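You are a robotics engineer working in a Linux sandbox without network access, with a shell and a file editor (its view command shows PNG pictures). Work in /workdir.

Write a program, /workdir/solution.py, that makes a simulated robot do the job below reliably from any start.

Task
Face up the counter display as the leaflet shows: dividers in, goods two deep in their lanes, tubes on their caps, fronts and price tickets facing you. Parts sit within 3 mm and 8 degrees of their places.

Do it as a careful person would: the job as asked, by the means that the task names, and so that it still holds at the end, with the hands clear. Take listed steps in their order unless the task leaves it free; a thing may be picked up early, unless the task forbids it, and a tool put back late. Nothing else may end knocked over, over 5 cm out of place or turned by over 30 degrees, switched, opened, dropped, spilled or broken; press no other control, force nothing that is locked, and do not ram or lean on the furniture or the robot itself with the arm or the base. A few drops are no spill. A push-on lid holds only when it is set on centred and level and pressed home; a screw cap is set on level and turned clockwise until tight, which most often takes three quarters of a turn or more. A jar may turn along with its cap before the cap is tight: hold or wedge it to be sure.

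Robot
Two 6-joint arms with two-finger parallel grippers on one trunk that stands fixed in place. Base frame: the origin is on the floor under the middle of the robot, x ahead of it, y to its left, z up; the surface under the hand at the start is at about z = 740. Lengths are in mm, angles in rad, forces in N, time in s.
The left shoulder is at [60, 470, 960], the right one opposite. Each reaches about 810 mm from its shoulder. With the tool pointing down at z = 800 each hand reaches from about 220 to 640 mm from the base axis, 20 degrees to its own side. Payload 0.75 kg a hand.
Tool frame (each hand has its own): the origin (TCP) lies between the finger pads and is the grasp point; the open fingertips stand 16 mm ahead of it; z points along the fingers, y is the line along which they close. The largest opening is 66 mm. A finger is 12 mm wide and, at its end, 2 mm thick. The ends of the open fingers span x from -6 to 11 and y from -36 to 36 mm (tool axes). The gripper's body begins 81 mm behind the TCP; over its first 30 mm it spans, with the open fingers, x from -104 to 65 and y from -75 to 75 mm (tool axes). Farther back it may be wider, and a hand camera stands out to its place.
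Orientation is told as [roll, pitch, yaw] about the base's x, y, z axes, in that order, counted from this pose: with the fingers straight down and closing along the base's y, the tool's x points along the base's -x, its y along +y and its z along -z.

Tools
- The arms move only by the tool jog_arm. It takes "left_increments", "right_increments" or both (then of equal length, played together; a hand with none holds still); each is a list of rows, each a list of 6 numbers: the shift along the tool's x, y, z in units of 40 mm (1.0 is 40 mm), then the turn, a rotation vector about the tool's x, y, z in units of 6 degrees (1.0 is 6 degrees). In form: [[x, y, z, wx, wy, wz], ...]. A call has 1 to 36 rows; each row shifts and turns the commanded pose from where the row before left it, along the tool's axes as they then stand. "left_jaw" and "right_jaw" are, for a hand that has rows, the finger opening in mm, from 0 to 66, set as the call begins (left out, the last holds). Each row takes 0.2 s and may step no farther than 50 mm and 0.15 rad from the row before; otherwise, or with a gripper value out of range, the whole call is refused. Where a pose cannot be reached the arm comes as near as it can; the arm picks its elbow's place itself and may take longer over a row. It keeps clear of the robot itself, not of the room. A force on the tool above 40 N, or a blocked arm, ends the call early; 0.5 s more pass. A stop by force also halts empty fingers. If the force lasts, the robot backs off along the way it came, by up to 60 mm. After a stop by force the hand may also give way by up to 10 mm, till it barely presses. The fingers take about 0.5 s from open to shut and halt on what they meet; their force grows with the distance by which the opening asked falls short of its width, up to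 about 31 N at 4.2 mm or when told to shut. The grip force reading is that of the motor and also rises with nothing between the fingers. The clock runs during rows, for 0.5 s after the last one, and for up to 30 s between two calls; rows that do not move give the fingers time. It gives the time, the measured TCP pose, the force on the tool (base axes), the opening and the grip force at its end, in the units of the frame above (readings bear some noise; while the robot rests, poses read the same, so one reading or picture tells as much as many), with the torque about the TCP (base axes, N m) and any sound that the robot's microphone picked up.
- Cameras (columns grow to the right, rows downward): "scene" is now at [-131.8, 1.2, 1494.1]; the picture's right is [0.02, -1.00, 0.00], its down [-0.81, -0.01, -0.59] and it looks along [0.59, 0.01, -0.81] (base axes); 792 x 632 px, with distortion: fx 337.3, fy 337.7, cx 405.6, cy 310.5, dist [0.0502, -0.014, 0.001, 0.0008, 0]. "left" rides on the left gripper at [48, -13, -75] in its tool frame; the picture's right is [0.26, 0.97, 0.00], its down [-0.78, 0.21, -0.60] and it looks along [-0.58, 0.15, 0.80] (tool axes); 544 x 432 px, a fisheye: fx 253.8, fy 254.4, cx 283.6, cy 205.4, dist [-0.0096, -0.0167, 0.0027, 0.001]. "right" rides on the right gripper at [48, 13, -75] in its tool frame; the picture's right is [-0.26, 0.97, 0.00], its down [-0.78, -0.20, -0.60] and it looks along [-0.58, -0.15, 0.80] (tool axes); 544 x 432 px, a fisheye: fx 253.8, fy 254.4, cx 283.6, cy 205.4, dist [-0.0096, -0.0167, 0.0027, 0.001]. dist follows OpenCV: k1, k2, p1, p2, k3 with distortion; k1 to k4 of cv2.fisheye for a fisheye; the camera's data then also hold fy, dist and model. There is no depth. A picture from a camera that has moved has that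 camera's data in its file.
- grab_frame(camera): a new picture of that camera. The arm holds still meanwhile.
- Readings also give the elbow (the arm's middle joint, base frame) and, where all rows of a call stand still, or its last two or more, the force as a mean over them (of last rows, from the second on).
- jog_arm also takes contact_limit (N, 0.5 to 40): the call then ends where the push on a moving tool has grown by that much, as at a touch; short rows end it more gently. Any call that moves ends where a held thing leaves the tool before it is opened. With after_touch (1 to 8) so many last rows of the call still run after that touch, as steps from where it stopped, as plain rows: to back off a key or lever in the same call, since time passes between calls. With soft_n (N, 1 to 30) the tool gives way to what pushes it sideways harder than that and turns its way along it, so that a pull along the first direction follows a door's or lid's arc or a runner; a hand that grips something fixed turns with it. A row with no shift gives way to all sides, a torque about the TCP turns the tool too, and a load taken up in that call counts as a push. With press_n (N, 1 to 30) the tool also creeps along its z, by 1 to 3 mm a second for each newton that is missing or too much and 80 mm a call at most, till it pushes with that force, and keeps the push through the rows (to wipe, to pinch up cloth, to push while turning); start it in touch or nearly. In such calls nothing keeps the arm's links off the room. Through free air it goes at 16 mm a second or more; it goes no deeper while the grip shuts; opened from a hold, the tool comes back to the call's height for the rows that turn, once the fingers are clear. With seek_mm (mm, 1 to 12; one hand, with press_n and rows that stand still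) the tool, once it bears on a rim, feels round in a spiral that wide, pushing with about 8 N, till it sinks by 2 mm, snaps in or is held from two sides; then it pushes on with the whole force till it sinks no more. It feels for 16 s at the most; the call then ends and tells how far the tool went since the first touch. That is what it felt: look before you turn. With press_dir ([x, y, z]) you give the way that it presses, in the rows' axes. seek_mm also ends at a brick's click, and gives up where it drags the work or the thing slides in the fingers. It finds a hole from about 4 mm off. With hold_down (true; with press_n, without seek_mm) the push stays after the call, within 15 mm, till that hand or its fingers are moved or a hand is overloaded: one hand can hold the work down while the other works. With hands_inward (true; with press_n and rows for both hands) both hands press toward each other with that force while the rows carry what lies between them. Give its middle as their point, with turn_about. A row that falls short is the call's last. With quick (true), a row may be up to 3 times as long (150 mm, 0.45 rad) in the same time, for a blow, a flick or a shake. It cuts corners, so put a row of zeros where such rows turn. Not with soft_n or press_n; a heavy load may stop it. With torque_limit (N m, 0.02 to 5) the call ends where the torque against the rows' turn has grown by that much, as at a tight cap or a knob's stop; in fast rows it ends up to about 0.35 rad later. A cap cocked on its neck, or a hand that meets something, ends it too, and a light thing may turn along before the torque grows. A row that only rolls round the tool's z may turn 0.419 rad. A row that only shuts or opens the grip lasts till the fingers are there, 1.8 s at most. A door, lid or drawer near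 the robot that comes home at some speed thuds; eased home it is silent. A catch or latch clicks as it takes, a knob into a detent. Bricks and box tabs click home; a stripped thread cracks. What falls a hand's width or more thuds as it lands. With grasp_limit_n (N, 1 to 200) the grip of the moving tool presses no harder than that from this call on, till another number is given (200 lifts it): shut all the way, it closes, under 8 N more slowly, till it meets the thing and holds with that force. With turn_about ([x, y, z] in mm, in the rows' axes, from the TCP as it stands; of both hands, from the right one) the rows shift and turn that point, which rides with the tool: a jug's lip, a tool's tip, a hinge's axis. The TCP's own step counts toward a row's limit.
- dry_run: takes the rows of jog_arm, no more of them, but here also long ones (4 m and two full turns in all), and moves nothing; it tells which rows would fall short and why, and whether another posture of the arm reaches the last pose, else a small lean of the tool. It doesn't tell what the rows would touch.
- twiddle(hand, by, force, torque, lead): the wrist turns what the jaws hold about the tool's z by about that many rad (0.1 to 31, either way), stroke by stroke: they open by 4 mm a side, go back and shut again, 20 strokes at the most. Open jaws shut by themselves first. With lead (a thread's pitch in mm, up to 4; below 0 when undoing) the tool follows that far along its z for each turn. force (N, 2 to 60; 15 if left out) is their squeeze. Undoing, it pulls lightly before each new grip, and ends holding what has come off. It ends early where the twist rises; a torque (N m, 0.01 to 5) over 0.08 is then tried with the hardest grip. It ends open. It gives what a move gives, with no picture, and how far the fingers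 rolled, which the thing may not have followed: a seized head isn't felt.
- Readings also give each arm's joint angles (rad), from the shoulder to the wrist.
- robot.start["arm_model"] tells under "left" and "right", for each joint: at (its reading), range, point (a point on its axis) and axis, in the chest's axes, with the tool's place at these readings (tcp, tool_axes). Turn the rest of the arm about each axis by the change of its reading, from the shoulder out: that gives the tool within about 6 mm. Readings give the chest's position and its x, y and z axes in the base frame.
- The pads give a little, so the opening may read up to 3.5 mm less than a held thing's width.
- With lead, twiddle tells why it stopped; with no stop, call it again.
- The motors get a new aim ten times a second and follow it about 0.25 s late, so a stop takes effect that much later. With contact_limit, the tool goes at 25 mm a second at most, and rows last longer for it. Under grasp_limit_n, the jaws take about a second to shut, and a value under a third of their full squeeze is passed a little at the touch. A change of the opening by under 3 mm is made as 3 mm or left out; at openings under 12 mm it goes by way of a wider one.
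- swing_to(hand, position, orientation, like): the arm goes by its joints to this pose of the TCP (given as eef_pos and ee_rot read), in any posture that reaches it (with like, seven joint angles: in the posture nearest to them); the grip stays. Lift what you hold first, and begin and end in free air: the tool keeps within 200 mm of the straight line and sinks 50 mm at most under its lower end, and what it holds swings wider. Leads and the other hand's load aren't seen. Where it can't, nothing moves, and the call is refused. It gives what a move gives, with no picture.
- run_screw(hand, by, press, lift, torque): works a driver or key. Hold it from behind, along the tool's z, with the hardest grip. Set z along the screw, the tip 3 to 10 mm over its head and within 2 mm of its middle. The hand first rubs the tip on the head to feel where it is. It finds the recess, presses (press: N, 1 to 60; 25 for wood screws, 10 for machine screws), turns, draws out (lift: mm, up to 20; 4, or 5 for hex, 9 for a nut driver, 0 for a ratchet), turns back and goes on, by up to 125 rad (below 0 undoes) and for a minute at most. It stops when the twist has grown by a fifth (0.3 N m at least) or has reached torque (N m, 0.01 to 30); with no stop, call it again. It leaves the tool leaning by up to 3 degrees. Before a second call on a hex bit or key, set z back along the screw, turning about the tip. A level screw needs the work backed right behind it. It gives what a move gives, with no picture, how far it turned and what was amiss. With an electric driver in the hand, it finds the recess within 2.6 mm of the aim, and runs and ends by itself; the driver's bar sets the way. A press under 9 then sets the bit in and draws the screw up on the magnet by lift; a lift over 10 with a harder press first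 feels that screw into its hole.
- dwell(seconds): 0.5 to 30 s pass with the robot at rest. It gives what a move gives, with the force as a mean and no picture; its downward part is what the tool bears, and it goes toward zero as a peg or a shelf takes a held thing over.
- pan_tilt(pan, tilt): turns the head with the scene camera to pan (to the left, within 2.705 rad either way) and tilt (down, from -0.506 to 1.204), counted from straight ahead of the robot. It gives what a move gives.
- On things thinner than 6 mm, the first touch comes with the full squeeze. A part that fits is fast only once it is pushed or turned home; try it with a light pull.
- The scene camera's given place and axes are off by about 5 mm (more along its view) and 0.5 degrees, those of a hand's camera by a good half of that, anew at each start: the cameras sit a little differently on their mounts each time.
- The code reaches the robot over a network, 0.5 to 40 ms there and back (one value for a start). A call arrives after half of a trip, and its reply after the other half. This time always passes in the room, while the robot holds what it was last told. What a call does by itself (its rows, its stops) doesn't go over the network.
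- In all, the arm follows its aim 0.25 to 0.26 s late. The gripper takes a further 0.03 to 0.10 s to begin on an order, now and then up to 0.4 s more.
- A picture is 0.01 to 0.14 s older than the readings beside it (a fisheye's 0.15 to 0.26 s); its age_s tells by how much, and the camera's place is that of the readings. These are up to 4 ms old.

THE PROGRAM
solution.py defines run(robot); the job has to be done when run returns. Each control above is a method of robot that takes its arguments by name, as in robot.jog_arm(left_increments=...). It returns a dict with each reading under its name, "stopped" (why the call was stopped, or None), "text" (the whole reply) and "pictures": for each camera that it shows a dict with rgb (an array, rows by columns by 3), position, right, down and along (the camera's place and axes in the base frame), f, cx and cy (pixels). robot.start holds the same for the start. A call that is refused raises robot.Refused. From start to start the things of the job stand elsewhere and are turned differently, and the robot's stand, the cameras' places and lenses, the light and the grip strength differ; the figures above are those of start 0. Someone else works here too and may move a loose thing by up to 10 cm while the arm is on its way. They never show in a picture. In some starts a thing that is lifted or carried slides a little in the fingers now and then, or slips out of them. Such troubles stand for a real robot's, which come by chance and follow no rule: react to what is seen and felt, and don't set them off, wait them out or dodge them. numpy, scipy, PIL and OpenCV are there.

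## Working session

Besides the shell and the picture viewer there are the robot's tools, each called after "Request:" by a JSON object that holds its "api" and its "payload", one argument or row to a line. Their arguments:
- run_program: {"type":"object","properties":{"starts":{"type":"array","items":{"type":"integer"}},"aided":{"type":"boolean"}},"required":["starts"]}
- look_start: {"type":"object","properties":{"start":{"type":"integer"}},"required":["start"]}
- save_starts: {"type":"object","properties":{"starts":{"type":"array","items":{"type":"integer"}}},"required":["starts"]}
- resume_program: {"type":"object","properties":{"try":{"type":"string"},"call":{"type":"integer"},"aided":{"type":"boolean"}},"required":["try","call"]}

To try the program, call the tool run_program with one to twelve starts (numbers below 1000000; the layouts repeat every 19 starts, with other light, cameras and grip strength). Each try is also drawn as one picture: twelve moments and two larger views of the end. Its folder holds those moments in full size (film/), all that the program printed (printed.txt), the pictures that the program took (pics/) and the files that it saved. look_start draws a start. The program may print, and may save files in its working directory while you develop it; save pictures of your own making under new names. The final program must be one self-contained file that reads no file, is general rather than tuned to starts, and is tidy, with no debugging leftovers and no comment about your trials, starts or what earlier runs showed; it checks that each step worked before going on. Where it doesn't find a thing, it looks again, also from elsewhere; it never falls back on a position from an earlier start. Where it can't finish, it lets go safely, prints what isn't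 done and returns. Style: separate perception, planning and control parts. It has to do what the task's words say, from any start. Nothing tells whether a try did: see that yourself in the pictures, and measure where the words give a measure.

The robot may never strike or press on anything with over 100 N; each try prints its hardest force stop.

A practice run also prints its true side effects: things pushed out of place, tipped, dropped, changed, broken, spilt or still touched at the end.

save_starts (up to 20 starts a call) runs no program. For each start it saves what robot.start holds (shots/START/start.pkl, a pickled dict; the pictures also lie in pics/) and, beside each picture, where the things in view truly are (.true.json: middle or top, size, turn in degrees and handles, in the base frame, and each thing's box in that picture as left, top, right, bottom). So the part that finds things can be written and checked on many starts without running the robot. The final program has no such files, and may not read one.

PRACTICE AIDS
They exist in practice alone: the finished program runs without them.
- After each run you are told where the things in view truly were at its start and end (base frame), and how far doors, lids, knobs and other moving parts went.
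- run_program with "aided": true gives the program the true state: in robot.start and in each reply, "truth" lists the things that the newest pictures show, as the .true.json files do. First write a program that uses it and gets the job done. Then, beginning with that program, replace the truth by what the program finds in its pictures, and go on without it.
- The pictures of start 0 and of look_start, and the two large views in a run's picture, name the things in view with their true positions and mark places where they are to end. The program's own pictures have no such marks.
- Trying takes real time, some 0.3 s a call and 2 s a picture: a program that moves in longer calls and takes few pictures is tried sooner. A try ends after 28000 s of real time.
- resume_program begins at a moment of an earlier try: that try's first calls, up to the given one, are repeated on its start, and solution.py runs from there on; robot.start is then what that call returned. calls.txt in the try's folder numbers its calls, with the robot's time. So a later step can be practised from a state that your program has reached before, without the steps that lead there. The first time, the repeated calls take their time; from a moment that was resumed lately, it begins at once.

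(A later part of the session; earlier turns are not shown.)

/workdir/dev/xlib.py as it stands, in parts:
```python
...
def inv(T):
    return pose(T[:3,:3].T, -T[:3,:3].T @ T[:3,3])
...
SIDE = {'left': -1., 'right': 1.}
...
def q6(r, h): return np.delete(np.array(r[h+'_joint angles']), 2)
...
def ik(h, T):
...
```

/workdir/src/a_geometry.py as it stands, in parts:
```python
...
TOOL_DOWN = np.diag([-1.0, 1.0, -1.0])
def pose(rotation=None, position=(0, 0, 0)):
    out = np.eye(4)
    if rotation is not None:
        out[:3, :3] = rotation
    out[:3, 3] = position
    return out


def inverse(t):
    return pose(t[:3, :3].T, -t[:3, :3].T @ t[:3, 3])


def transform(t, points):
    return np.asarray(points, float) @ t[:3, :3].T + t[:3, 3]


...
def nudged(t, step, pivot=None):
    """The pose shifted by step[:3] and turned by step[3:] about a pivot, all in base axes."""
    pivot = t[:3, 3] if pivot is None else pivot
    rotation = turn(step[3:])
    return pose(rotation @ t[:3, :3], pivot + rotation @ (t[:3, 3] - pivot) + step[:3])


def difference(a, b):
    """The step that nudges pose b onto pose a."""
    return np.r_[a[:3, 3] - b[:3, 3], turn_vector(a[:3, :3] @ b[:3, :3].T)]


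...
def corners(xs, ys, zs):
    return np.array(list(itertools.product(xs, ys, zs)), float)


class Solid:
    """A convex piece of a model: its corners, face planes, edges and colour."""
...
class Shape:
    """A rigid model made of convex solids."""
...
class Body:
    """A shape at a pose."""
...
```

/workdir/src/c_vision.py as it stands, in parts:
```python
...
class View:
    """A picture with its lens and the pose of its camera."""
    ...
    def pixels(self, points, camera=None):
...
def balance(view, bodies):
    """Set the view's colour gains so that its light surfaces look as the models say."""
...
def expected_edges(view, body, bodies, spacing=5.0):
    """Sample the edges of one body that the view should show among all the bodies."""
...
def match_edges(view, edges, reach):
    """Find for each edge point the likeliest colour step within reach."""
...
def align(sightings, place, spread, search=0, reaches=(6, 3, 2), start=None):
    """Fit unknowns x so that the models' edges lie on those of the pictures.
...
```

View /workdir/v/a.png

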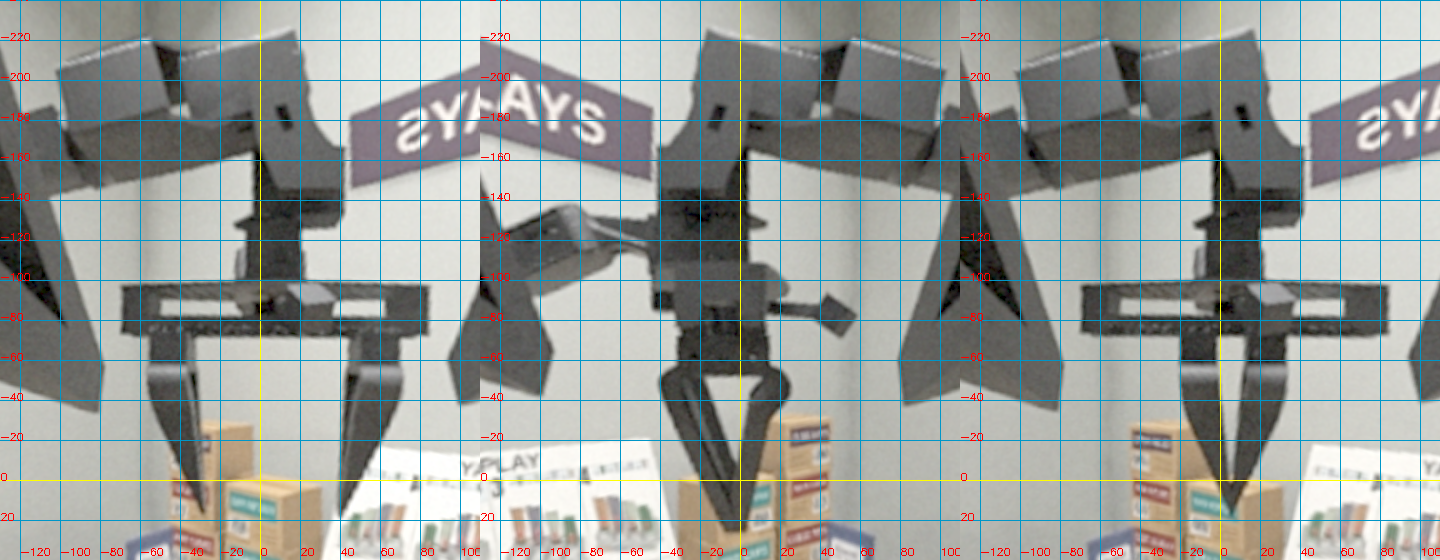

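```bash
cd /workdir/dev; cat > mdl.py <<'EOF'
exec(open('/workdir/src/a_geometry.py').read())
IMAGE_CIRCLE=274; EDGE_NOISE=1.2; WALL_COLOUR=np.array([150.,152,148])
exec(open('/workdir/src/c_vision.py').read())
import pickle, json, time
np.set_printoptions(precision=2, suppress=True, linewidth=170)
GREY=(200,206,218); LAB=[(330,160,85),(75,100,230),(285,288,285),(90,190,110)]
TICK=[(235,115,45),(60,80,190),(235,238,235),(70,150,85)]
DP=dict(xf=72.9,xb=231,xo=235,W=168,H=28.3,hb=98,hs=73,xs=108,hl=44,xl=107.9,xl2=111,gf=113,gb=225,gw=9,gd=8,pitch=81.1,sx=82.4,sw=3.3,sl=36.5,wi=164.5,lb0=73,lb1=93.9,lw=37.8,lf0=4.4,lf1=22.7,lwf=37.8,rw=12,rh=12.7,rl=173.4,rt=194.1,rth=2,rtw=12,yc=0.,rsw=3.5,rsl=37)
def display_parts(p):
    g=type('o',(),p); P=g.pitch; y=g.yc; L=[y+P*k for k in (1.5,.5,-.5,-1.5)]; B=[]
    def box(xs,ys,zs,c,t=True): B.append((corners(xs,ys,zs),c,t))
    Y=(y-g.W,y+g.W); zg=g.H-g.gd
    box((g.xl,g.xo),Y,(0,zg),(165,168,176))
    cuts=[y-g.W]+[y+k*P+s*g.gw for k in (-1,0,1) for s in (-1,1)]+[y+g.W]
    for a,b in zip(cuts[::2],cuts[1::2]): box((g.gf,g.gb),(a,b),(zg,g.H),GREY)
    box((g.gb,g.xb),Y,(zg,g.H),GREY)
    box((g.sx+g.sw,g.gf),Y,(0,g.H),GREY); box((g.xf,g.sx-g.sw),Y,(0,g.H),GREY)
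    cuts=[y-g.W]+[l+s*g.sl for l in L[::-1] for s in (-1,1)]+[y+g.W]
    for a,b in zip(cuts[::2],cuts[1::2]): box((g.sx-g.sw,g.sx+g.sw),(a,b),(0,g.H),GREY)
    box((g.sx-g.sw,g.sx+g.sw),(y-g.W+2,y+g.W-2),(0,14),(90,92,96),False)
    box((g.xb,g.xo),Y,(g.H,g.hb),(175,182,198))
    box((g.xl2,g.xb),(y+g.wi,y+g.W),(g.H,g.hs),(175,182,198)); box((g.xl2,g.xb),(y-g.W,y-g.wi),(g.H,g.hs),(175,182,198))
    box((g.xl,g.xl2),Y,(g.H,g.hl),(180,212,225))
    for l,c in zip(L,LAB):
        box((g.xb-.2,g.xb),(l-g.lw,l+g.lw),(g.lb0,g.lb1),c); box((g.xf-.2,g.xf),(l-g.lwf,l+g.lwf),(g.lf0,g.lf1),tuple(.8*v for v in c))
    RK=(120,127,140)
    box((-g.rw,g.rw),(-g.rl,g.rl),(0,g.rh),RK); box((-g.rtw,g.rtw),(-g.rt,g.rt),(0,g.rth),RK)
    for l,c in zip((-127.5,42.5,127.5,-42.5),TICK): box((-2.5,2.5),(l-35,l+35),(4,56),c)
    return B
def mk(parts): return Shape([Solid(*b) for b in parts])
TABLE=Body(Shape([Solid(corners((230,1000),(-900,900),(700,740)),(205,195,178),False)]),np.eye(4))
FP=dict(xa=4.4,xb=-4.6,zt=16,tt=2,yi=33.,zf=-39.5,xf=16.3,yf=38.5,xfo=16.3,yfo=57,ze=-57,xe=-27.2,ye=40,yeo=57)
DARK=(45,45,45)
def hand_parts(p,gap=66):
    g=type('o',(),p); B=[]; d=gap/2-33
    tip=np.array([[g.xa,g.yi,g.zt],[g.xb,g.yi,g.zt],[g.xa,g.yi+g.tt,g.zt],[g.xb,g.yi+g.tt,g.zt],[g.xf,g.yf,g.zf],[g.xfo,g.yfo,g.zf],[g.xe,g.ye,g.ze],[g.xe,g.yeo,g.ze]])
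    kn=np.array([[x,y,z] for x,z in [(16,-39),(24,-43),(28,-50),(27,-57),(22,-62),(-22,-60),(-22,-52)] for y in (39.5,60)])
    car=corners((-22.5,22),(40,60),(-73,-57))
    for s in (1,-1):
        for pts,t in ((tip,True),(kn,False),(car,False)): B.append(((pts+[0,d,0])*[1,s,1],DARK,t))
    B.append((corners((-16,16),(-75,75),(-99,-72)),DARK,False))
    return B
def overlay(view,sets,scale=2):
    im=cv2.resize(np.clip(view.rgb[:,:,::-1]*view.gain[::-1],0,255).astype(np.uint8),None,fx=scale,fy=scale,interpolation=cv2.INTER_CUBIC)
    for e in sets:
        px=view.pixels(transform(e.body.pose,e.points))
        for i,p in enumerate(px):
            c=(0,255,255)
            if e.found is not None:
                r=abs((p-e.found[i])@e.normals[i]); c=(0,220,0) if r<1 and e.weight[i]>.3 else (0,0,255) if e.weight[i]>.3 else (255,0,255)
            cv2.circle(im,tuple(np.rint(((p+.5)*scale-.5)*8).astype(int)),8,c,-1,cv2.LINE_AA,3)
    return im
def show(view,tracked,bodies,scale=2,reach=2):
    sets=[expected_edges(view,b,bodies) for b in tracked]
    for e in sets: match_edges(view,e,reach)
    return overlay(view,sets,scale)
def tile(ims,name,n=3):
    ims=list(ims)
    while len(ims)%n: ims.append(np.zeros_like(ims[0]))
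    cv2.imwrite('/workdir/v/'+name,np.vstack([np.hstack(ims[i:i+n]) for i in range(0,len(ims),n)]))
def read_pose(r,h): return pose(Rotation.from_euler('xyz',r[h+'_ee_rot']).as_matrix()@TOOL_DOWN,r[h+'_eef_pos'])
def shape_ba(items,parts,p,sig,iters=(3,2,2,1.5)):
    """items: dicts with view, body, others(), sigma (6, nudge of the camera about C0), x."""
    K=[k for k in p if sig.get(k,2)>0]; p0=dict(p)
    for reach in iters:
        shape=mk(parts(p)); D=[(np.vstack([b[0] for b in parts({**p,k:p[k]+.01})])-shape.points)/.01 for k in K]
        H=np.diag([1/sig.get(k,2)**2 for k in K]); g=H@np.array([p[k]-p0[k] for k in K]); st=[]; rs=[]
        for it in items:
            v,b=it['view'],it['body']; b.shape=shape; v.pose=nudged(it['C0'],it['x'])
            e=expected_edges(v,b,[b]+it['others'](),4); match_edges(v,e,reach)
            f=lambda X,C=None:np.sum((v.pixels(transform(b.pose,X),C)-e.found)*e.normals,1)
            r=f(e.points); i,j,t=e.source[:,0].astype(int),e.source[:,1].astype(int),e.source[:,2:]
            Js=np.stack([(f(e.points+.01*(d[i]*(1-t)+d[j]*t))-r)/.01 for d in D],1)
            Jc=np.stack([(f(e.points,nudged(it['C0'],it['x']+1e-4*d))-r)/1e-4 for d in np.eye(6)],1)
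            w=e.weight/(1+(r/(.4*reach))**2)**2; Pi=np.diag(1/np.array(it['sigma'])**2)
            A=Jc.T@(Jc*w[:,None])+Pi; Bm=Jc.T@(Js*w[:,None]); gc=Jc.T@(w*r)+Pi@it['x']; Ai=np.linalg.inv(A)
            H+=Js.T@(Js*w[:,None])-Bm.T@Ai@Bm; g+=Js.T@(w*r)-Bm.T@Ai@gc; st.append((Ai,Bm,gc)); rs.append(r[e.weight>.5])
        d=-np.linalg.solve(H,g)
        for k,x in zip(K,d): p[k]+=x
        for it,(Ai,Bm,gc) in zip(items,st): it['x']=it['x']-Ai@(gc+Bm@d); it['view'].pose=nudged(it['C0'],it['x'])
        print(reach,'mad',np.median(np.abs(np.concatenate(rs))).round(3),'step',np.abs(d).max().round(2))
    print({k:round(float(v),1) for k,v in p.items()}); print({k:round(float(s),2) for k,s in zip(K,np.sqrt(np.diag(np.linalg.inv(H))))})
    return p
EOF
cat > ba_f.py <<'EOF'
exec(open('mdl.py').read())
items=[]
for s in range(19):
    d=pickle.load(open(f'../shots/{s}/start.pkl','rb'))
    for h in ['left','right']:
        v=View(d['pictures'][h]); C0=inverse(read_pose(d,h))@v.pose; b=Body(mk(hand_parts(FP)),np.eye(4))
        v.gain=np.ones(3)*190/np.percentile(v.rgb,85)
        def place(x): v.pose=nudged(C0,x)
        sg=[2,2,2,.004,.004,.004]
        f=align([(v,[b],[b])],place,sg,reaches=(14,10,6,4))
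        items.append(dict(view=v,body=b,others=lambda:[],sigma=sg,x=f.x,C0=C0))
p=shape_ba(items,hand_parts,dict(FP),dict(zt=0,yi=0,yeo=0,zf=0,ze=0,tt=.3,yfo=4),(4,4,3,3,2,2,2))
X=np.array([i['x'] for i in items]); print(X[::2].mean(0),X[1::2].mean(0),X.std(0)*[1,1,1,57,57,57])
print(np.array([i['C0'][:3,3] for i in items[:6]]))
tile([show(i['view'],[i['body']],[i['body']],1.5) for i in items[:4]],'a.png',2)
EOF
time python3 ba_f.py
```

```text
4 mad 0.577 step 3.21
4 mad 0.173 step 1.32
3 mad 0.112 step 0.13
3 mad 0.098 step 0.17
2 mad 0.088 step 0.46
2 mad 0.086 step 0.29
2 mad 0.085 step 0.16
{'xa': 7.9, 'xb': -1.8, 'zt': 16.0, 'tt': 1.9, 'yi': 33.0, 'zf': -39.5, 'xf': 19.6, 'yf': 38.5, 'xfo': 19.7, 'yfo': 56.9, 'ze': -57.0, 'xe': -26.9, 'ye': 39.6, 'yeo': 57.0}
{'xa': 0.31, 'xb': 0.31, 'tt': 0.16, 'xf': 0.31, 'yf': 2.0, 'xfo': 0.34, 'yfo': 0.52, 'xe': 0.39, 'ye': 0.13}
[-0.77  0.9   0.51 -0.    0.   -0.  ] [ 0.07  0.26 -0.79 -0.   -0.    0.  ] [2.13 1.65 2.35 0.13 0.13 0.15]
[[ 48.65 -12.75 -75.  ]
 [ 49.12  13.26 -74.19]
 [ 47.52 -12.85 -74.8 ]
 [ 47.62  11.52 -74.17]
 [ 48.47 -12.98 -74.81]
 [ 49.36  12.93 -73.98]]
real	0m2.391s
user	0m2.194s
sys	0m0.263s
```

View /workdir/v/a.png

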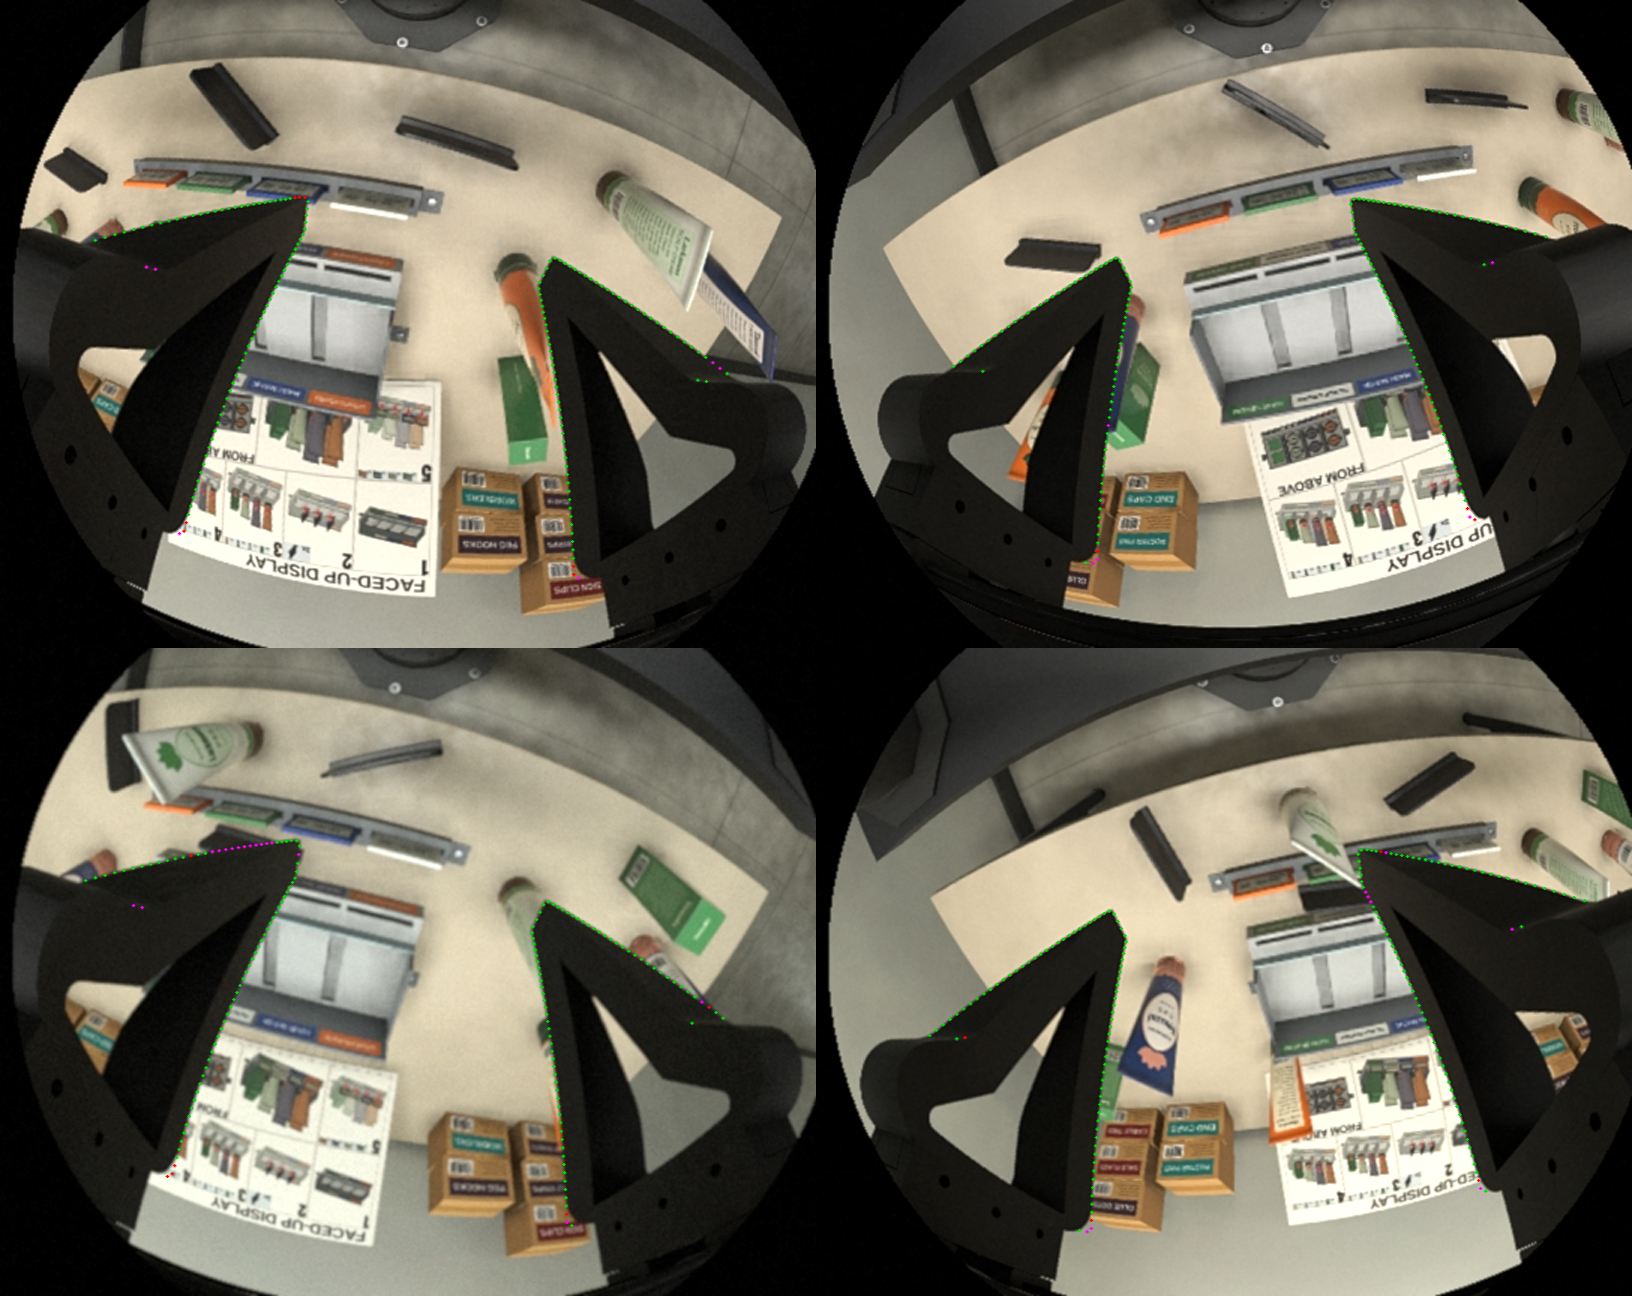

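```bash
cd /workdir/dev; sed -i "s/^FP=.*/FP=dict(xa=7.9,xb=-1.8,zt=16,tt=1.9,yi=33.,zf=-39.5,xf=19.6,yf=38.5,xfo=19.7,yfo=56.9,ze=-57,xe=-26.9,ye=39.6,yeo=57)/; s/\[(16,-39),(24,-43),(28,-50),(27,-57),(22,-62),(-22,-60),(-22,-52)\]/[(19,-37),(27,-41),(31,-49),(30,-56),(24,-62),(-22,-60),(-22,-52)]/" mdl.py
cat >> mdl.py <<'EOF'
def mount_fix(pic,tool):
    v=View(pic); C0=inverse(tool)@v.pose; b=Body(mk(hand_parts(FP)),np.eye(4)); v.gain=np.ones(3)*190/np.percentile(v.rgb,85)
    def place(x): v.pose=nudged(C0,x)
    f=align([(v,[b],[b])],place,[2,2,2,.003,.003,.003],reaches=(14,10,6,4,3,2))
    return inverse(C0)@v.pose
def load_items(specs):
    out=[]
    for start,recs,O in specs:
        d=pickle.load(open(f'/workdir/shots/{start}/start.pkl','rb'))
        fix={h:mount_fix(d['pictures'][h],read_pose(d,h)) for h in ('left','right')}
        for h,pic,r in recs:
            v=View(pic); tool=read_pose(r,h); mount=inverse(tool)@v.pose@fix[h]
            out.append(dict(view=v,start=start,h=h,r=r,C0=v.pose@fix[h],mount=mount,tool=tool,O=O))
    return out
EOF
cat > ba_d.py <<'EOF'
exec(open('mdl.py').read())
l4=pickle.load(open('../runs/004_start18/log.pkl','rb')); l5=pickle.load(open('../runs/005_start0/log.pkl','rb'))
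items=load_items([(18,[('right',r['pictures']['right'],r) for r in l4[15:]],(358,-150.5,740)),(0,[('right',e['pic'],e) for e in l5 if 'pic' in e],(408,-50.5,740))])
shape=mk(display_parts(DP)); hs=mk(hand_parts(FP)); t=time.time()
for it in items:
    v=it['view']; b=it['body']=Body(shape,pose(None,it['O'])); hand=Body(hs,it['tool']); 
    def others(it=it,hand=hand): hand.pose=it['view'].pose@inverse(it['mount']); return [hand,TABLE]
    it['others']=others
    def place(x): v.pose=nudged(it['C0'],x); others()
    it['sigma']=[8,8,8,.04,.04,.04]; place(np.zeros(6)); balance(v,[b]+others())
    f=align([(v,[b],[b]+others())],place,it['sigma'],search=24); it['x']=f.x
    print('%.2f'%f.support[b],end=' ')
print(time.time()-t,len(items))
p=shape_ba(items[:22]+items[22::4],display_parts,dict(DP),{},(3,3,2,2,2,1.5,1.5))
tile([show(items[i]['view'],[items[i]['body']],[items[i]['body']]+items[i]['others'](),1.5) for i in (6,10,16,24)],'a.png',2)
EOF
time python3 ba_d.py
```

```text
0.82 0.82 0.73 0.82 0.70 0.74 0.86 0.68 0.68 0.84 0.82 0.78 0.81 0.84 0.74 0.70 0.67 0.61 0.44 0.69 0.79 0.77 0.79 0.76 0.79 0.79 0.80 0.81 0.79 0.84 0.84 0.79 0.78 0.74 0.39 0.56 0.77 0.77 0.78 0.78 0.62 0.82 0.63 0.81 0.77 0.83 0.83 0.81 0.81 0.80 0.80 0.80 0.79 0.80 0.80 0.78 0.79 0.80 0.79 0.80 6.728305816650391 60
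3 mad 0.485 step 2.58
3 mad 0.261 step 0.99
2 mad 0.204 step 0.51
2 mad 0.187 step 0.2
2 mad 0.182 step 0.18
1.5 mad 0.178 step 0.09
1.5 mad 0.174 step 0.06
{'xf': 72.6, 'xb': 228.4, 'xo': 233.3, 'W': 166.7, 'H': 29.7, 'hb': 99.1, 'hs': 74.3, 'xs': 108.0, 'hl': 45.3, 'xl': 105.9, 'xl2': 108.5, 'gf': 110.4, 'gb': 224.0, 'gw': 9.6, 'gd': 10.3, 'pitch': 79.8, 'sx': 81.9, 'sw': 3.9, 'sl': 36.7, 'wi': 163.2, 'lb0': 74.4, 'lb1': 94.6, 'lw': 37.2, 'lf0': 4.6, 'lf1': 24.6, 'lwf': 36.9, 'rw': 13.9, 'rh': 15.9, 'rl': 172.0, 'rt': 194.2, 'rth': 1.5, 'rtw': 12.3, 'yc': -0.0, 'rsw': 3.5, 'rsl': 37.0}
{'xf': 0.06, 'xb': 0.19, 'xo': 0.2, 'W': 0.15, 'H': 0.07, 'hb': 0.09, 'hs': 0.1, 'xs': 2.0, 'hl': 0.09, 'xl': 0.09, 'xl2': 0.09, 'gf': 0.17, 'gb': 0.2, 'gw': 0.02, 'gd': 0.12, 'pitch': 0.07, 'sx': 0.07, 'sw': 0.03, 'sl': 0.09, 'wi': 0.15, 'lb0': 0.09, 'lb1': 0.09, 'lw': 0.08, 'lf0': 0.12, 'lf1': 0.08, 'lwf': 0.14, 'rw': 0.04, 'rh': 0.1, 'rl': 0.5, 'rt': 0.33, 'rth': 0.35, 'rtw': 0.11, 'yc': 0.08, 'rsw': 2.0, 'rsl': 2.0}
real	0m15.415s
user	0m28.076s
sys	0m2.244s
```

View /workdir/v/a.png

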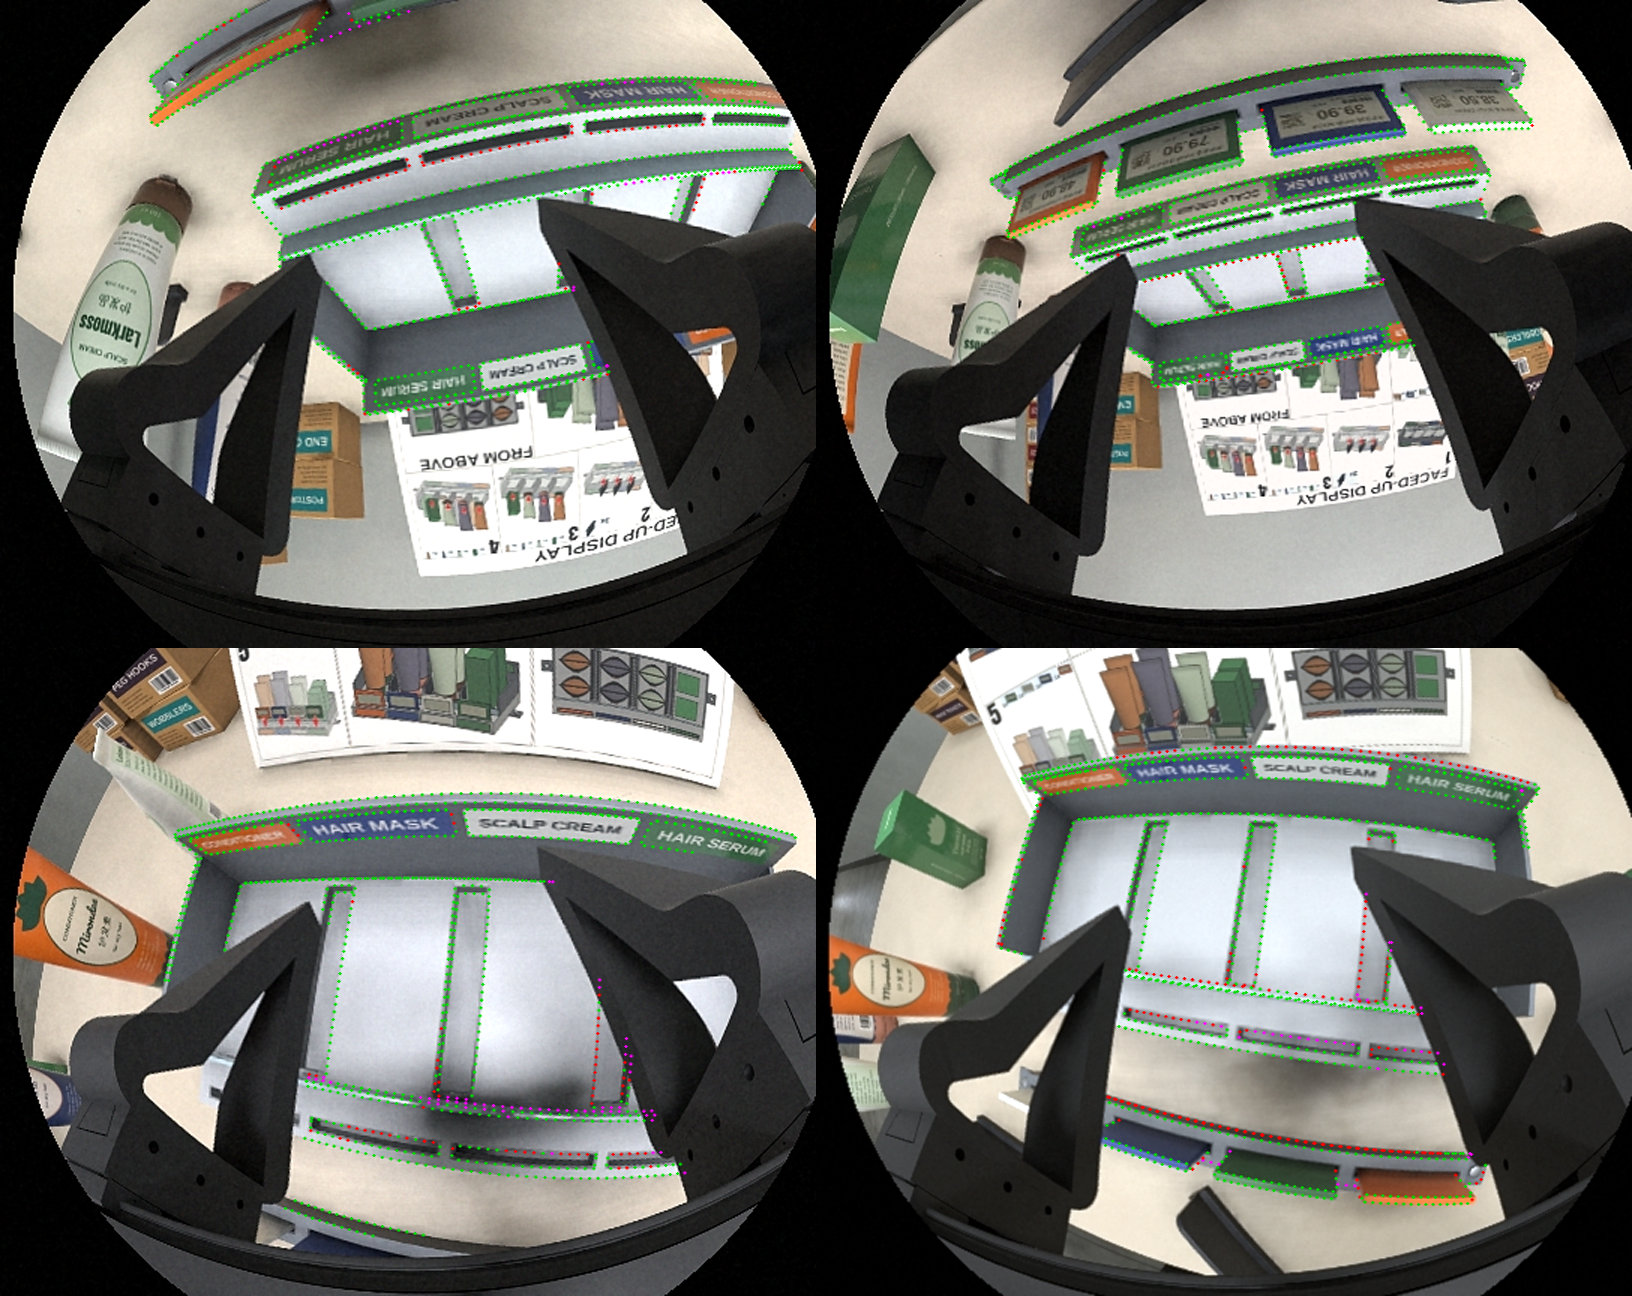

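```bash
cd /workdir/dev; export OMP_NUM_THREADS=1 OPENBLAS_NUM_THREADS=1; python3 - <<'EOF'
import re
s=open('mdl.py').read()
s=re.sub(r"DP=dict\(.*\)\n","DP=dict(xf=72.6,xb=228.7,xo=233.3,W=167,H=29.8,hb=99.5,hs=74.6,hl=45.6,xl=105.9,xl2=108.7,gf=110.4,gb=224.2,gw=9.6,gd=10.2,pitch=80,sx=82,sw=3.8,sl=36.7,wi=163.3,lb0=74.6,lb1=94.8,lw=37.2,lf0=4.8,lf1=24.8,lwf=37,rw=14,rh=16,rl=172,rt=194.2,rth=1.5,rtw=12.3,yc=0.)\n",s,1)
s+='''
from xlib import fk, ik, q6, shoulder, SIDE
def track_all(items,search=24):
    shape=mk(display_parts(DP)); hs=mk(hand_parts(FP))
    for it in items:
        v=it['view']; b=it['body']=Body(shape,pose(None,it['O'])); hand=Body(hs,it['tool'])
        def others(it=it,hand=hand): hand.pose=it['view'].pose@inverse(it['mount']); return [hand,TABLE]
        it['others']=others
        def place(x): v.pose=nudged(it['C0'],x); others()
        it['sigma']=[8,8,8,.04,.04,.04]; place(np.zeros(6)); balance(v,[b]+others())
        f=align([(v,[b],[b]+others())],place,it['sigma'],search=search,reaches=(8,6,4,3,2,2)); it['x']=f.x; it['fit']=f; it['sup']=f.support[b]
        it['true']=v.pose@inverse(it['mount'])
'''
open('mdl.py','w').write(s)
EOF
cat > an4.py <<'EOF'
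exec(open('mdl.py').read())
l4=pickle.load(open('../runs/004_start18/log.pkl','rb')); l5=pickle.load(open('../runs/005_start0/log.pkl','rb'))
items=load_items([(18,[('right',r['pictures']['right'],r) for r in l4[15:]],(358,-150.5,740)),(0,[('right',e['pic'],e) for e in l5 if 'pic' in e],(408,-50.5,740))])
track_all(items)
f=lambda v,k=1:' '.join('%6.1f'%(x*k) for x in v)
for it in items:
    d=difference(it['true'],it['tool']); q=q6(it['r'],'right')
    a=min(ik('right',it['tool']),key=lambda x:np.abs(x-q).sum()); b=min(ik('right',it['true']) or [q],key=lambda x:np.abs(x-q).sum())
    print('%2d %.2f'%(it['start'],it['sup']),f(d[:3]),'|',f(d[3:],57.3),'| dq',f(b-a,1000),'| m',f(it['mount'][:3,3]),it['r'].get('tag',''))
EOF
python3 an4.py
```

```text
18 0.85    1.7   -1.0    0.4 |   -0.5    0.8    0.4 | dq   -4.1   18.8  -38.1    5.0   34.1  -15.0 | m   48.0   12.1  -78.1 
18 0.95    3.7   -2.5    1.9 |   -0.2    0.4    0.6 | dq   -9.1   14.7  -32.2    3.1   24.7  -19.4 | m   47.7   12.7  -78.3 
18 0.88    1.9   -0.9    3.8 |   -0.6    1.5    0.4 | dq   -7.9   18.2  -45.3   11.9   52.6  -20.1 | m   48.1   12.1  -77.7 
18 0.87    2.2   -1.5    2.3 |   -0.9    1.7    0.1 | dq  -10.2   13.4  -37.7   26.7   51.2  -37.5 | m   48.3   12.2  -78.1 
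18 0.83   -2.1   -5.2    1.9 |   -0.6    0.8   -0.4 | dq   -4.9   -8.4    4.9    3.4   21.6   -1.4 | m   47.1   12.3  -77.8 
18 0.94    0.3    1.7    0.6 |   -0.2    1.3    1.1 | dq   -1.7   16.3  -31.9   12.1   35.7  -26.4 | m   47.8   12.2  -78.6 
18 0.89    5.9   -1.3    0.3 |   -0.9    1.7   -0.9 | dq  -15.7   21.4  -44.8   46.4   46.8  -51.3 | m   48.6   11.6  -78.5 
18 0.89    3.7   -6.8    1.1 |   -1.0    0.8   -1.0 | dq  -15.9   -1.4   -9.2   31.7   21.5  -38.1 | m   48.3   12.7  -78.2 
18 0.90    2.7   -7.4   -0.4 |   -1.2    0.5   -0.5 | dq  -10.6   -2.1    2.2    8.5   17.3  -19.7 | m   48.4   12.8  -78.6 
18 0.92    3.6    0.2   -0.6 |   -1.3    0.3   -0.2 | dq   -4.8   17.6  -25.7    5.4   27.2  -16.9 | m   48.2   12.0  -78.7 
18 0.93    4.9   -3.1    0.2 |   -1.2    0.8   -0.8 | dq  -16.7   10.2  -21.0   23.6   25.5  -33.4 | m   48.3   11.9  -78.7 
18 0.90   -3.6    1.0    1.2 |   -0.2    0.7    0.2 | dq    4.1   -0.2   -3.6    5.1   16.1    0.8 | m   47.2   11.8  -78.4 
18 0.89   -1.4   -1.3    1.2 |   -0.4    1.1    0.0 | dq   -2.7   10.3  -20.4    5.0   30.2   -2.5 | m   46.9   11.9  -78.3 
18 0.88    3.9   -3.0    2.2 |   -0.4    0.8    1.4 | dq  -20.1   15.4  -33.2   32.2   40.5  -52.7 | m   48.1   10.1  -78.1 
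18 0.88    8.4    0.2    5.8 |    0.8   -0.7    0.9 | dq  -18.6    7.5  -22.5   48.9   21.7  -64.1 | m   47.2   10.0  -78.1 
18 0.86    4.7    0.1    2.5 |    0.5    0.6    0.8 | dq  -16.5    0.5  -17.0   50.0   31.7  -61.8 | m   47.1   10.1  -78.1 
18 0.84    5.3   -1.6    3.0 |    0.3    0.9    0.6 | dq  -19.7   -4.5  -16.2   52.4   36.4  -67.0 | m   47.1   10.2  -78.2 
18 0.79    3.3   -2.4    0.5 |    0.2    0.3    1.2 | dq  -16.8   -3.7    1.7    6.2   33.4  -24.2 | m   47.6   10.2  -78.1 
18 0.85   12.0    4.0    2.5 |    0.2   -1.7    0.8 | dq   -7.0   22.8  -34.8   -5.5   16.8  -17.7 | m   47.1   10.5  -78.7 
18 0.89   11.7   -2.0    3.6 |    1.2   -0.7    0.5 | dq  -27.6    6.1  -15.8   40.6   24.7  -61.1 | m   47.3    9.9  -78.1 
18 0.87   11.2    1.4    1.6 |    1.2   -0.3    0.6 | dq  -26.8   13.6  -20.5   37.1   27.3  -56.3 | m   47.1   10.3  -78.2 
18 0.87    5.0    0.8    0.7 |    0.6   -0.6    0.8 | dq  -11.3    6.0   -4.9   19.9   22.2  -32.4 | m   47.5   10.2  -78.2 
 0 0.87    3.1   -8.3    2.1 |    1.8    1.8   -1.1 | dq  -26.4  -13.9    3.6   65.2   -4.0  -30.5 | m   45.9   12.3  -76.9 swing
 0 0.90    4.1   -9.2    5.8 |    1.3    1.3   -1.1 | dq  -23.6  -20.6    6.3   73.5   -6.9  -51.7 | m   45.9   12.4  -77.3 go
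 0 0.91    5.1   -8.5    1.1 |    1.1    1.3   -1.0 | dq  -23.8   -9.6    4.3   59.2  -12.2  -39.7 | m   46.1   12.5  -76.9 zero
 0 0.90    5.1   -8.4    1.2 |    1.2    1.3   -1.0 | dq  -24.3   -9.8    5.5   56.7  -13.7  -37.1 | m   45.9   12.4  -77.2 step
 0 0.91    5.0   -8.1    0.8 |    1.2    1.3   -0.9 | dq  -24.3   -8.6    4.4   57.7  -12.2  -38.7 | m   45.7   12.4  -77.4 step
 0 0.91    5.3   -8.6    1.2 |    1.2    1.4   -1.0 | dq  -24.9   -9.4    3.1   63.1  -10.7  -43.6 | m   45.6   12.1  -77.2 step
 0 0.90    5.3   -8.5    1.4 |    1.2    1.3   -1.0 | dq  -24.4   -9.7    3.3   61.7  -12.2  -41.5 | m   46.0   12.5  -76.9 step
 0 0.91    5.4   -8.7    1.3 |    1.2    1.3   -0.9 | dq  -24.5  -10.4    5.3   58.7  -12.7  -38.9 | m   45.8   12.7  -77.2 step
 0 0.90    5.4   -9.0    1.1 |    1.1    1.4   -0.9 | dq  -24.6  -11.5    7.9   55.9  -13.4  -35.9 | m   45.8   12.4  -77.0 step
 0 0.90    5.0   -7.3    1.4 |    1.2    1.3   -1.0 | dq  -21.9   -8.5    2.0   57.7  -10.5  -36.9 | m   45.9   12.6  -77.1 step
 0 0.89    5.3   -7.7    1.1 |    1.2    1.3   -1.1 | dq  -22.8   -7.4    1.0   59.0  -10.7  -38.6 | m   45.9   12.5  -77.5 step
 0 0.89    4.9   -8.5    0.8 |    1.1    1.4   -0.9 | dq  -23.9   -9.0    4.0   64.2  -11.2  -44.8 | m   45.7   12.6  -76.8 step
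 0 0.87    4.4   -8.7    1.9 |    1.2    1.3   -0.9 | dq  -22.7  -11.7    6.6   61.3   -9.4  -41.1 | m   46.0   12.4  -76.8 step
 0 0.89    6.1   -8.4    1.7 |    1.2    1.3   -1.0 | dq  -25.2   -7.6   -0.4   66.9  -10.8  -47.8 | m   46.3   12.1  -77.4 step
 0 0.90    5.5   -8.7    1.3 |    1.2    1.3   -1.1 | dq  -24.5   -9.2    3.6   58.5  -12.2  -38.6 | m   45.9   12.4  -77.1 step
 0 0.90    5.8   -8.5    0.7 |    1.1    1.2   -1.0 | dq  -24.7   -7.4    3.0   55.3  -12.8  -37.1 | m   45.8   12.5  -76.9 swing
 0 0.90    5.1   -8.4    1.1 |    1.1    1.4   -1.0 | dq  -24.3   -9.2    3.3   64.4  -11.8  -44.7 | m   45.4   12.2  -77.0 swing
 0 0.90    5.2   -8.5    1.2 |    1.1    1.3   -1.1 | dq  -23.8   -9.4    4.0   57.3  -11.4  -38.3 | m   45.7   12.4  -76.9 swing
 0 0.90    4.7   -9.2    0.4 |    1.0    1.4   -1.0 | dq  -24.1  -10.2    7.4   58.6  -11.9  -40.4 | m   45.8   12.2  -77.0 swing
 0 0.91    5.1   -8.4   -2.0 |    1.0    1.3   -0.8 | dq  -24.3   -4.3    6.1   51.7  -14.3  -34.4 | m   46.0   12.5  -76.9 swing
 0 0.90    5.3   -8.7    2.7 |    1.2    1.6   -1.1 | dq  -24.6  -11.0   -1.1   77.9   -5.1  -55.3 | m   45.8   12.3  -77.1 swing
 0 0.90    5.4   -8.6    1.4 |    1.2    1.3   -1.0 | dq  -24.3   -9.6    3.6   60.7  -11.7  -41.2 | m   46.0   12.4  -76.9 swing
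 0 0.91    5.0   -5.2    0.6 |    1.1    1.3   -1.1 | dq  -18.7   -0.8   -9.4   68.2   -4.9  -46.4 | m   45.7   12.4  -77.4 swing
 0 0.90    5.5  -11.0    1.6 |    1.1    1.2   -0.9 | dq  -28.0  -15.1   13.4   53.0  -17.9  -36.8 | m   46.0   12.4  -77.0 swing
 0 0.90    5.3   -8.5    1.3 |    1.2    1.3   -1.0 | dq  -24.1   -9.6    3.8   60.4  -11.8  -40.8 | m   45.9   12.4  -77.1 zero
 0 0.90    5.8   -8.8   -1.9 |    1.0    1.4   -1.1 | dq  -24.7   -3.3    2.9   55.7  -12.3  -33.9 | m   45.6   12.4  -77.3 go
 0 0.89    4.5   -6.7    1.6 |    1.3    1.3   -0.5 | dq  -22.6   -9.6    3.1   63.9  -17.3  -45.4 | m   45.8   12.5  -77.3 j0
 0 0.89    7.3  -10.8    1.4 |    1.1    1.3   -1.2 | dq  -29.5   -9.3    2.9   61.6  -12.3  -43.1 | m   45.9   12.3  -77.2 j0
 0 0.90    5.1   -8.7    0.3 |    0.9    1.4   -0.7 | dq  -24.8   -8.3    3.3   68.0  -11.5  -53.1 | m   45.6   12.4  -77.2 j1
 0 0.90    5.1   -8.5    2.7 |    1.2    1.1   -0.8 | dq  -23.5  -11.8    3.5   59.5  -11.4  -41.0 | m   45.9   12.5  -77.1 j1
 0 0.89    4.2  -10.0   -1.1 |    0.9    1.5   -1.0 | dq  -24.2  -10.2   10.5   58.0  -11.5  -37.6 | m   45.5   12.5  -76.9 j2
 0 0.89    5.9   -7.7    3.5 |    1.3    1.0   -0.8 | dq  -23.7   -9.8   -1.5   60.1  -11.7  -41.3 | m   45.7   12.4  -76.9 j2
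 0 0.90    5.0   -8.5    1.1 |    1.2    1.4   -0.9 | dq  -24.1   -9.5    3.3   64.2  -11.9  -42.1 | m   45.9   12.5  -77.2 j3
 0 0.89    5.3   -8.6    1.5 |    1.0    1.2   -0.8 | dq  -24.1   -9.8    3.4   59.5  -11.6  -43.4 | m   45.6   12.4  -77.1 j3
 0 0.90    5.1   -8.6    1.2 |    1.1    1.3   -0.9 | dq  -24.0   -9.6    4.0   58.5  -12.3  -39.2 | m   45.9   12.5  -77.4 j4
 0 0.89    5.1   -8.2    1.5 |    1.1    1.2   -0.8 | dq  -23.5   -9.6    3.5   61.0  -12.2  -41.9 | m   46.2   12.6  -76.8 j4
 0 0.90    5.6   -8.5    1.8 |    1.4    1.3   -1.2 | dq  -24.0   -9.3    2.3   57.6  -10.8  -31.5 | m   45.6   12.5  -77.2 j5
 0 0.89    5.0   -8.6    1.3 |    1.1    1.3   -0.8 | dq  -24.0  -10.0    3.9   61.9  -12.1  -43.7 | m   45.9   12.5  -77.0 j5<stdin>:3: DeprecationWarning: 'count' is passed as positional argument
```

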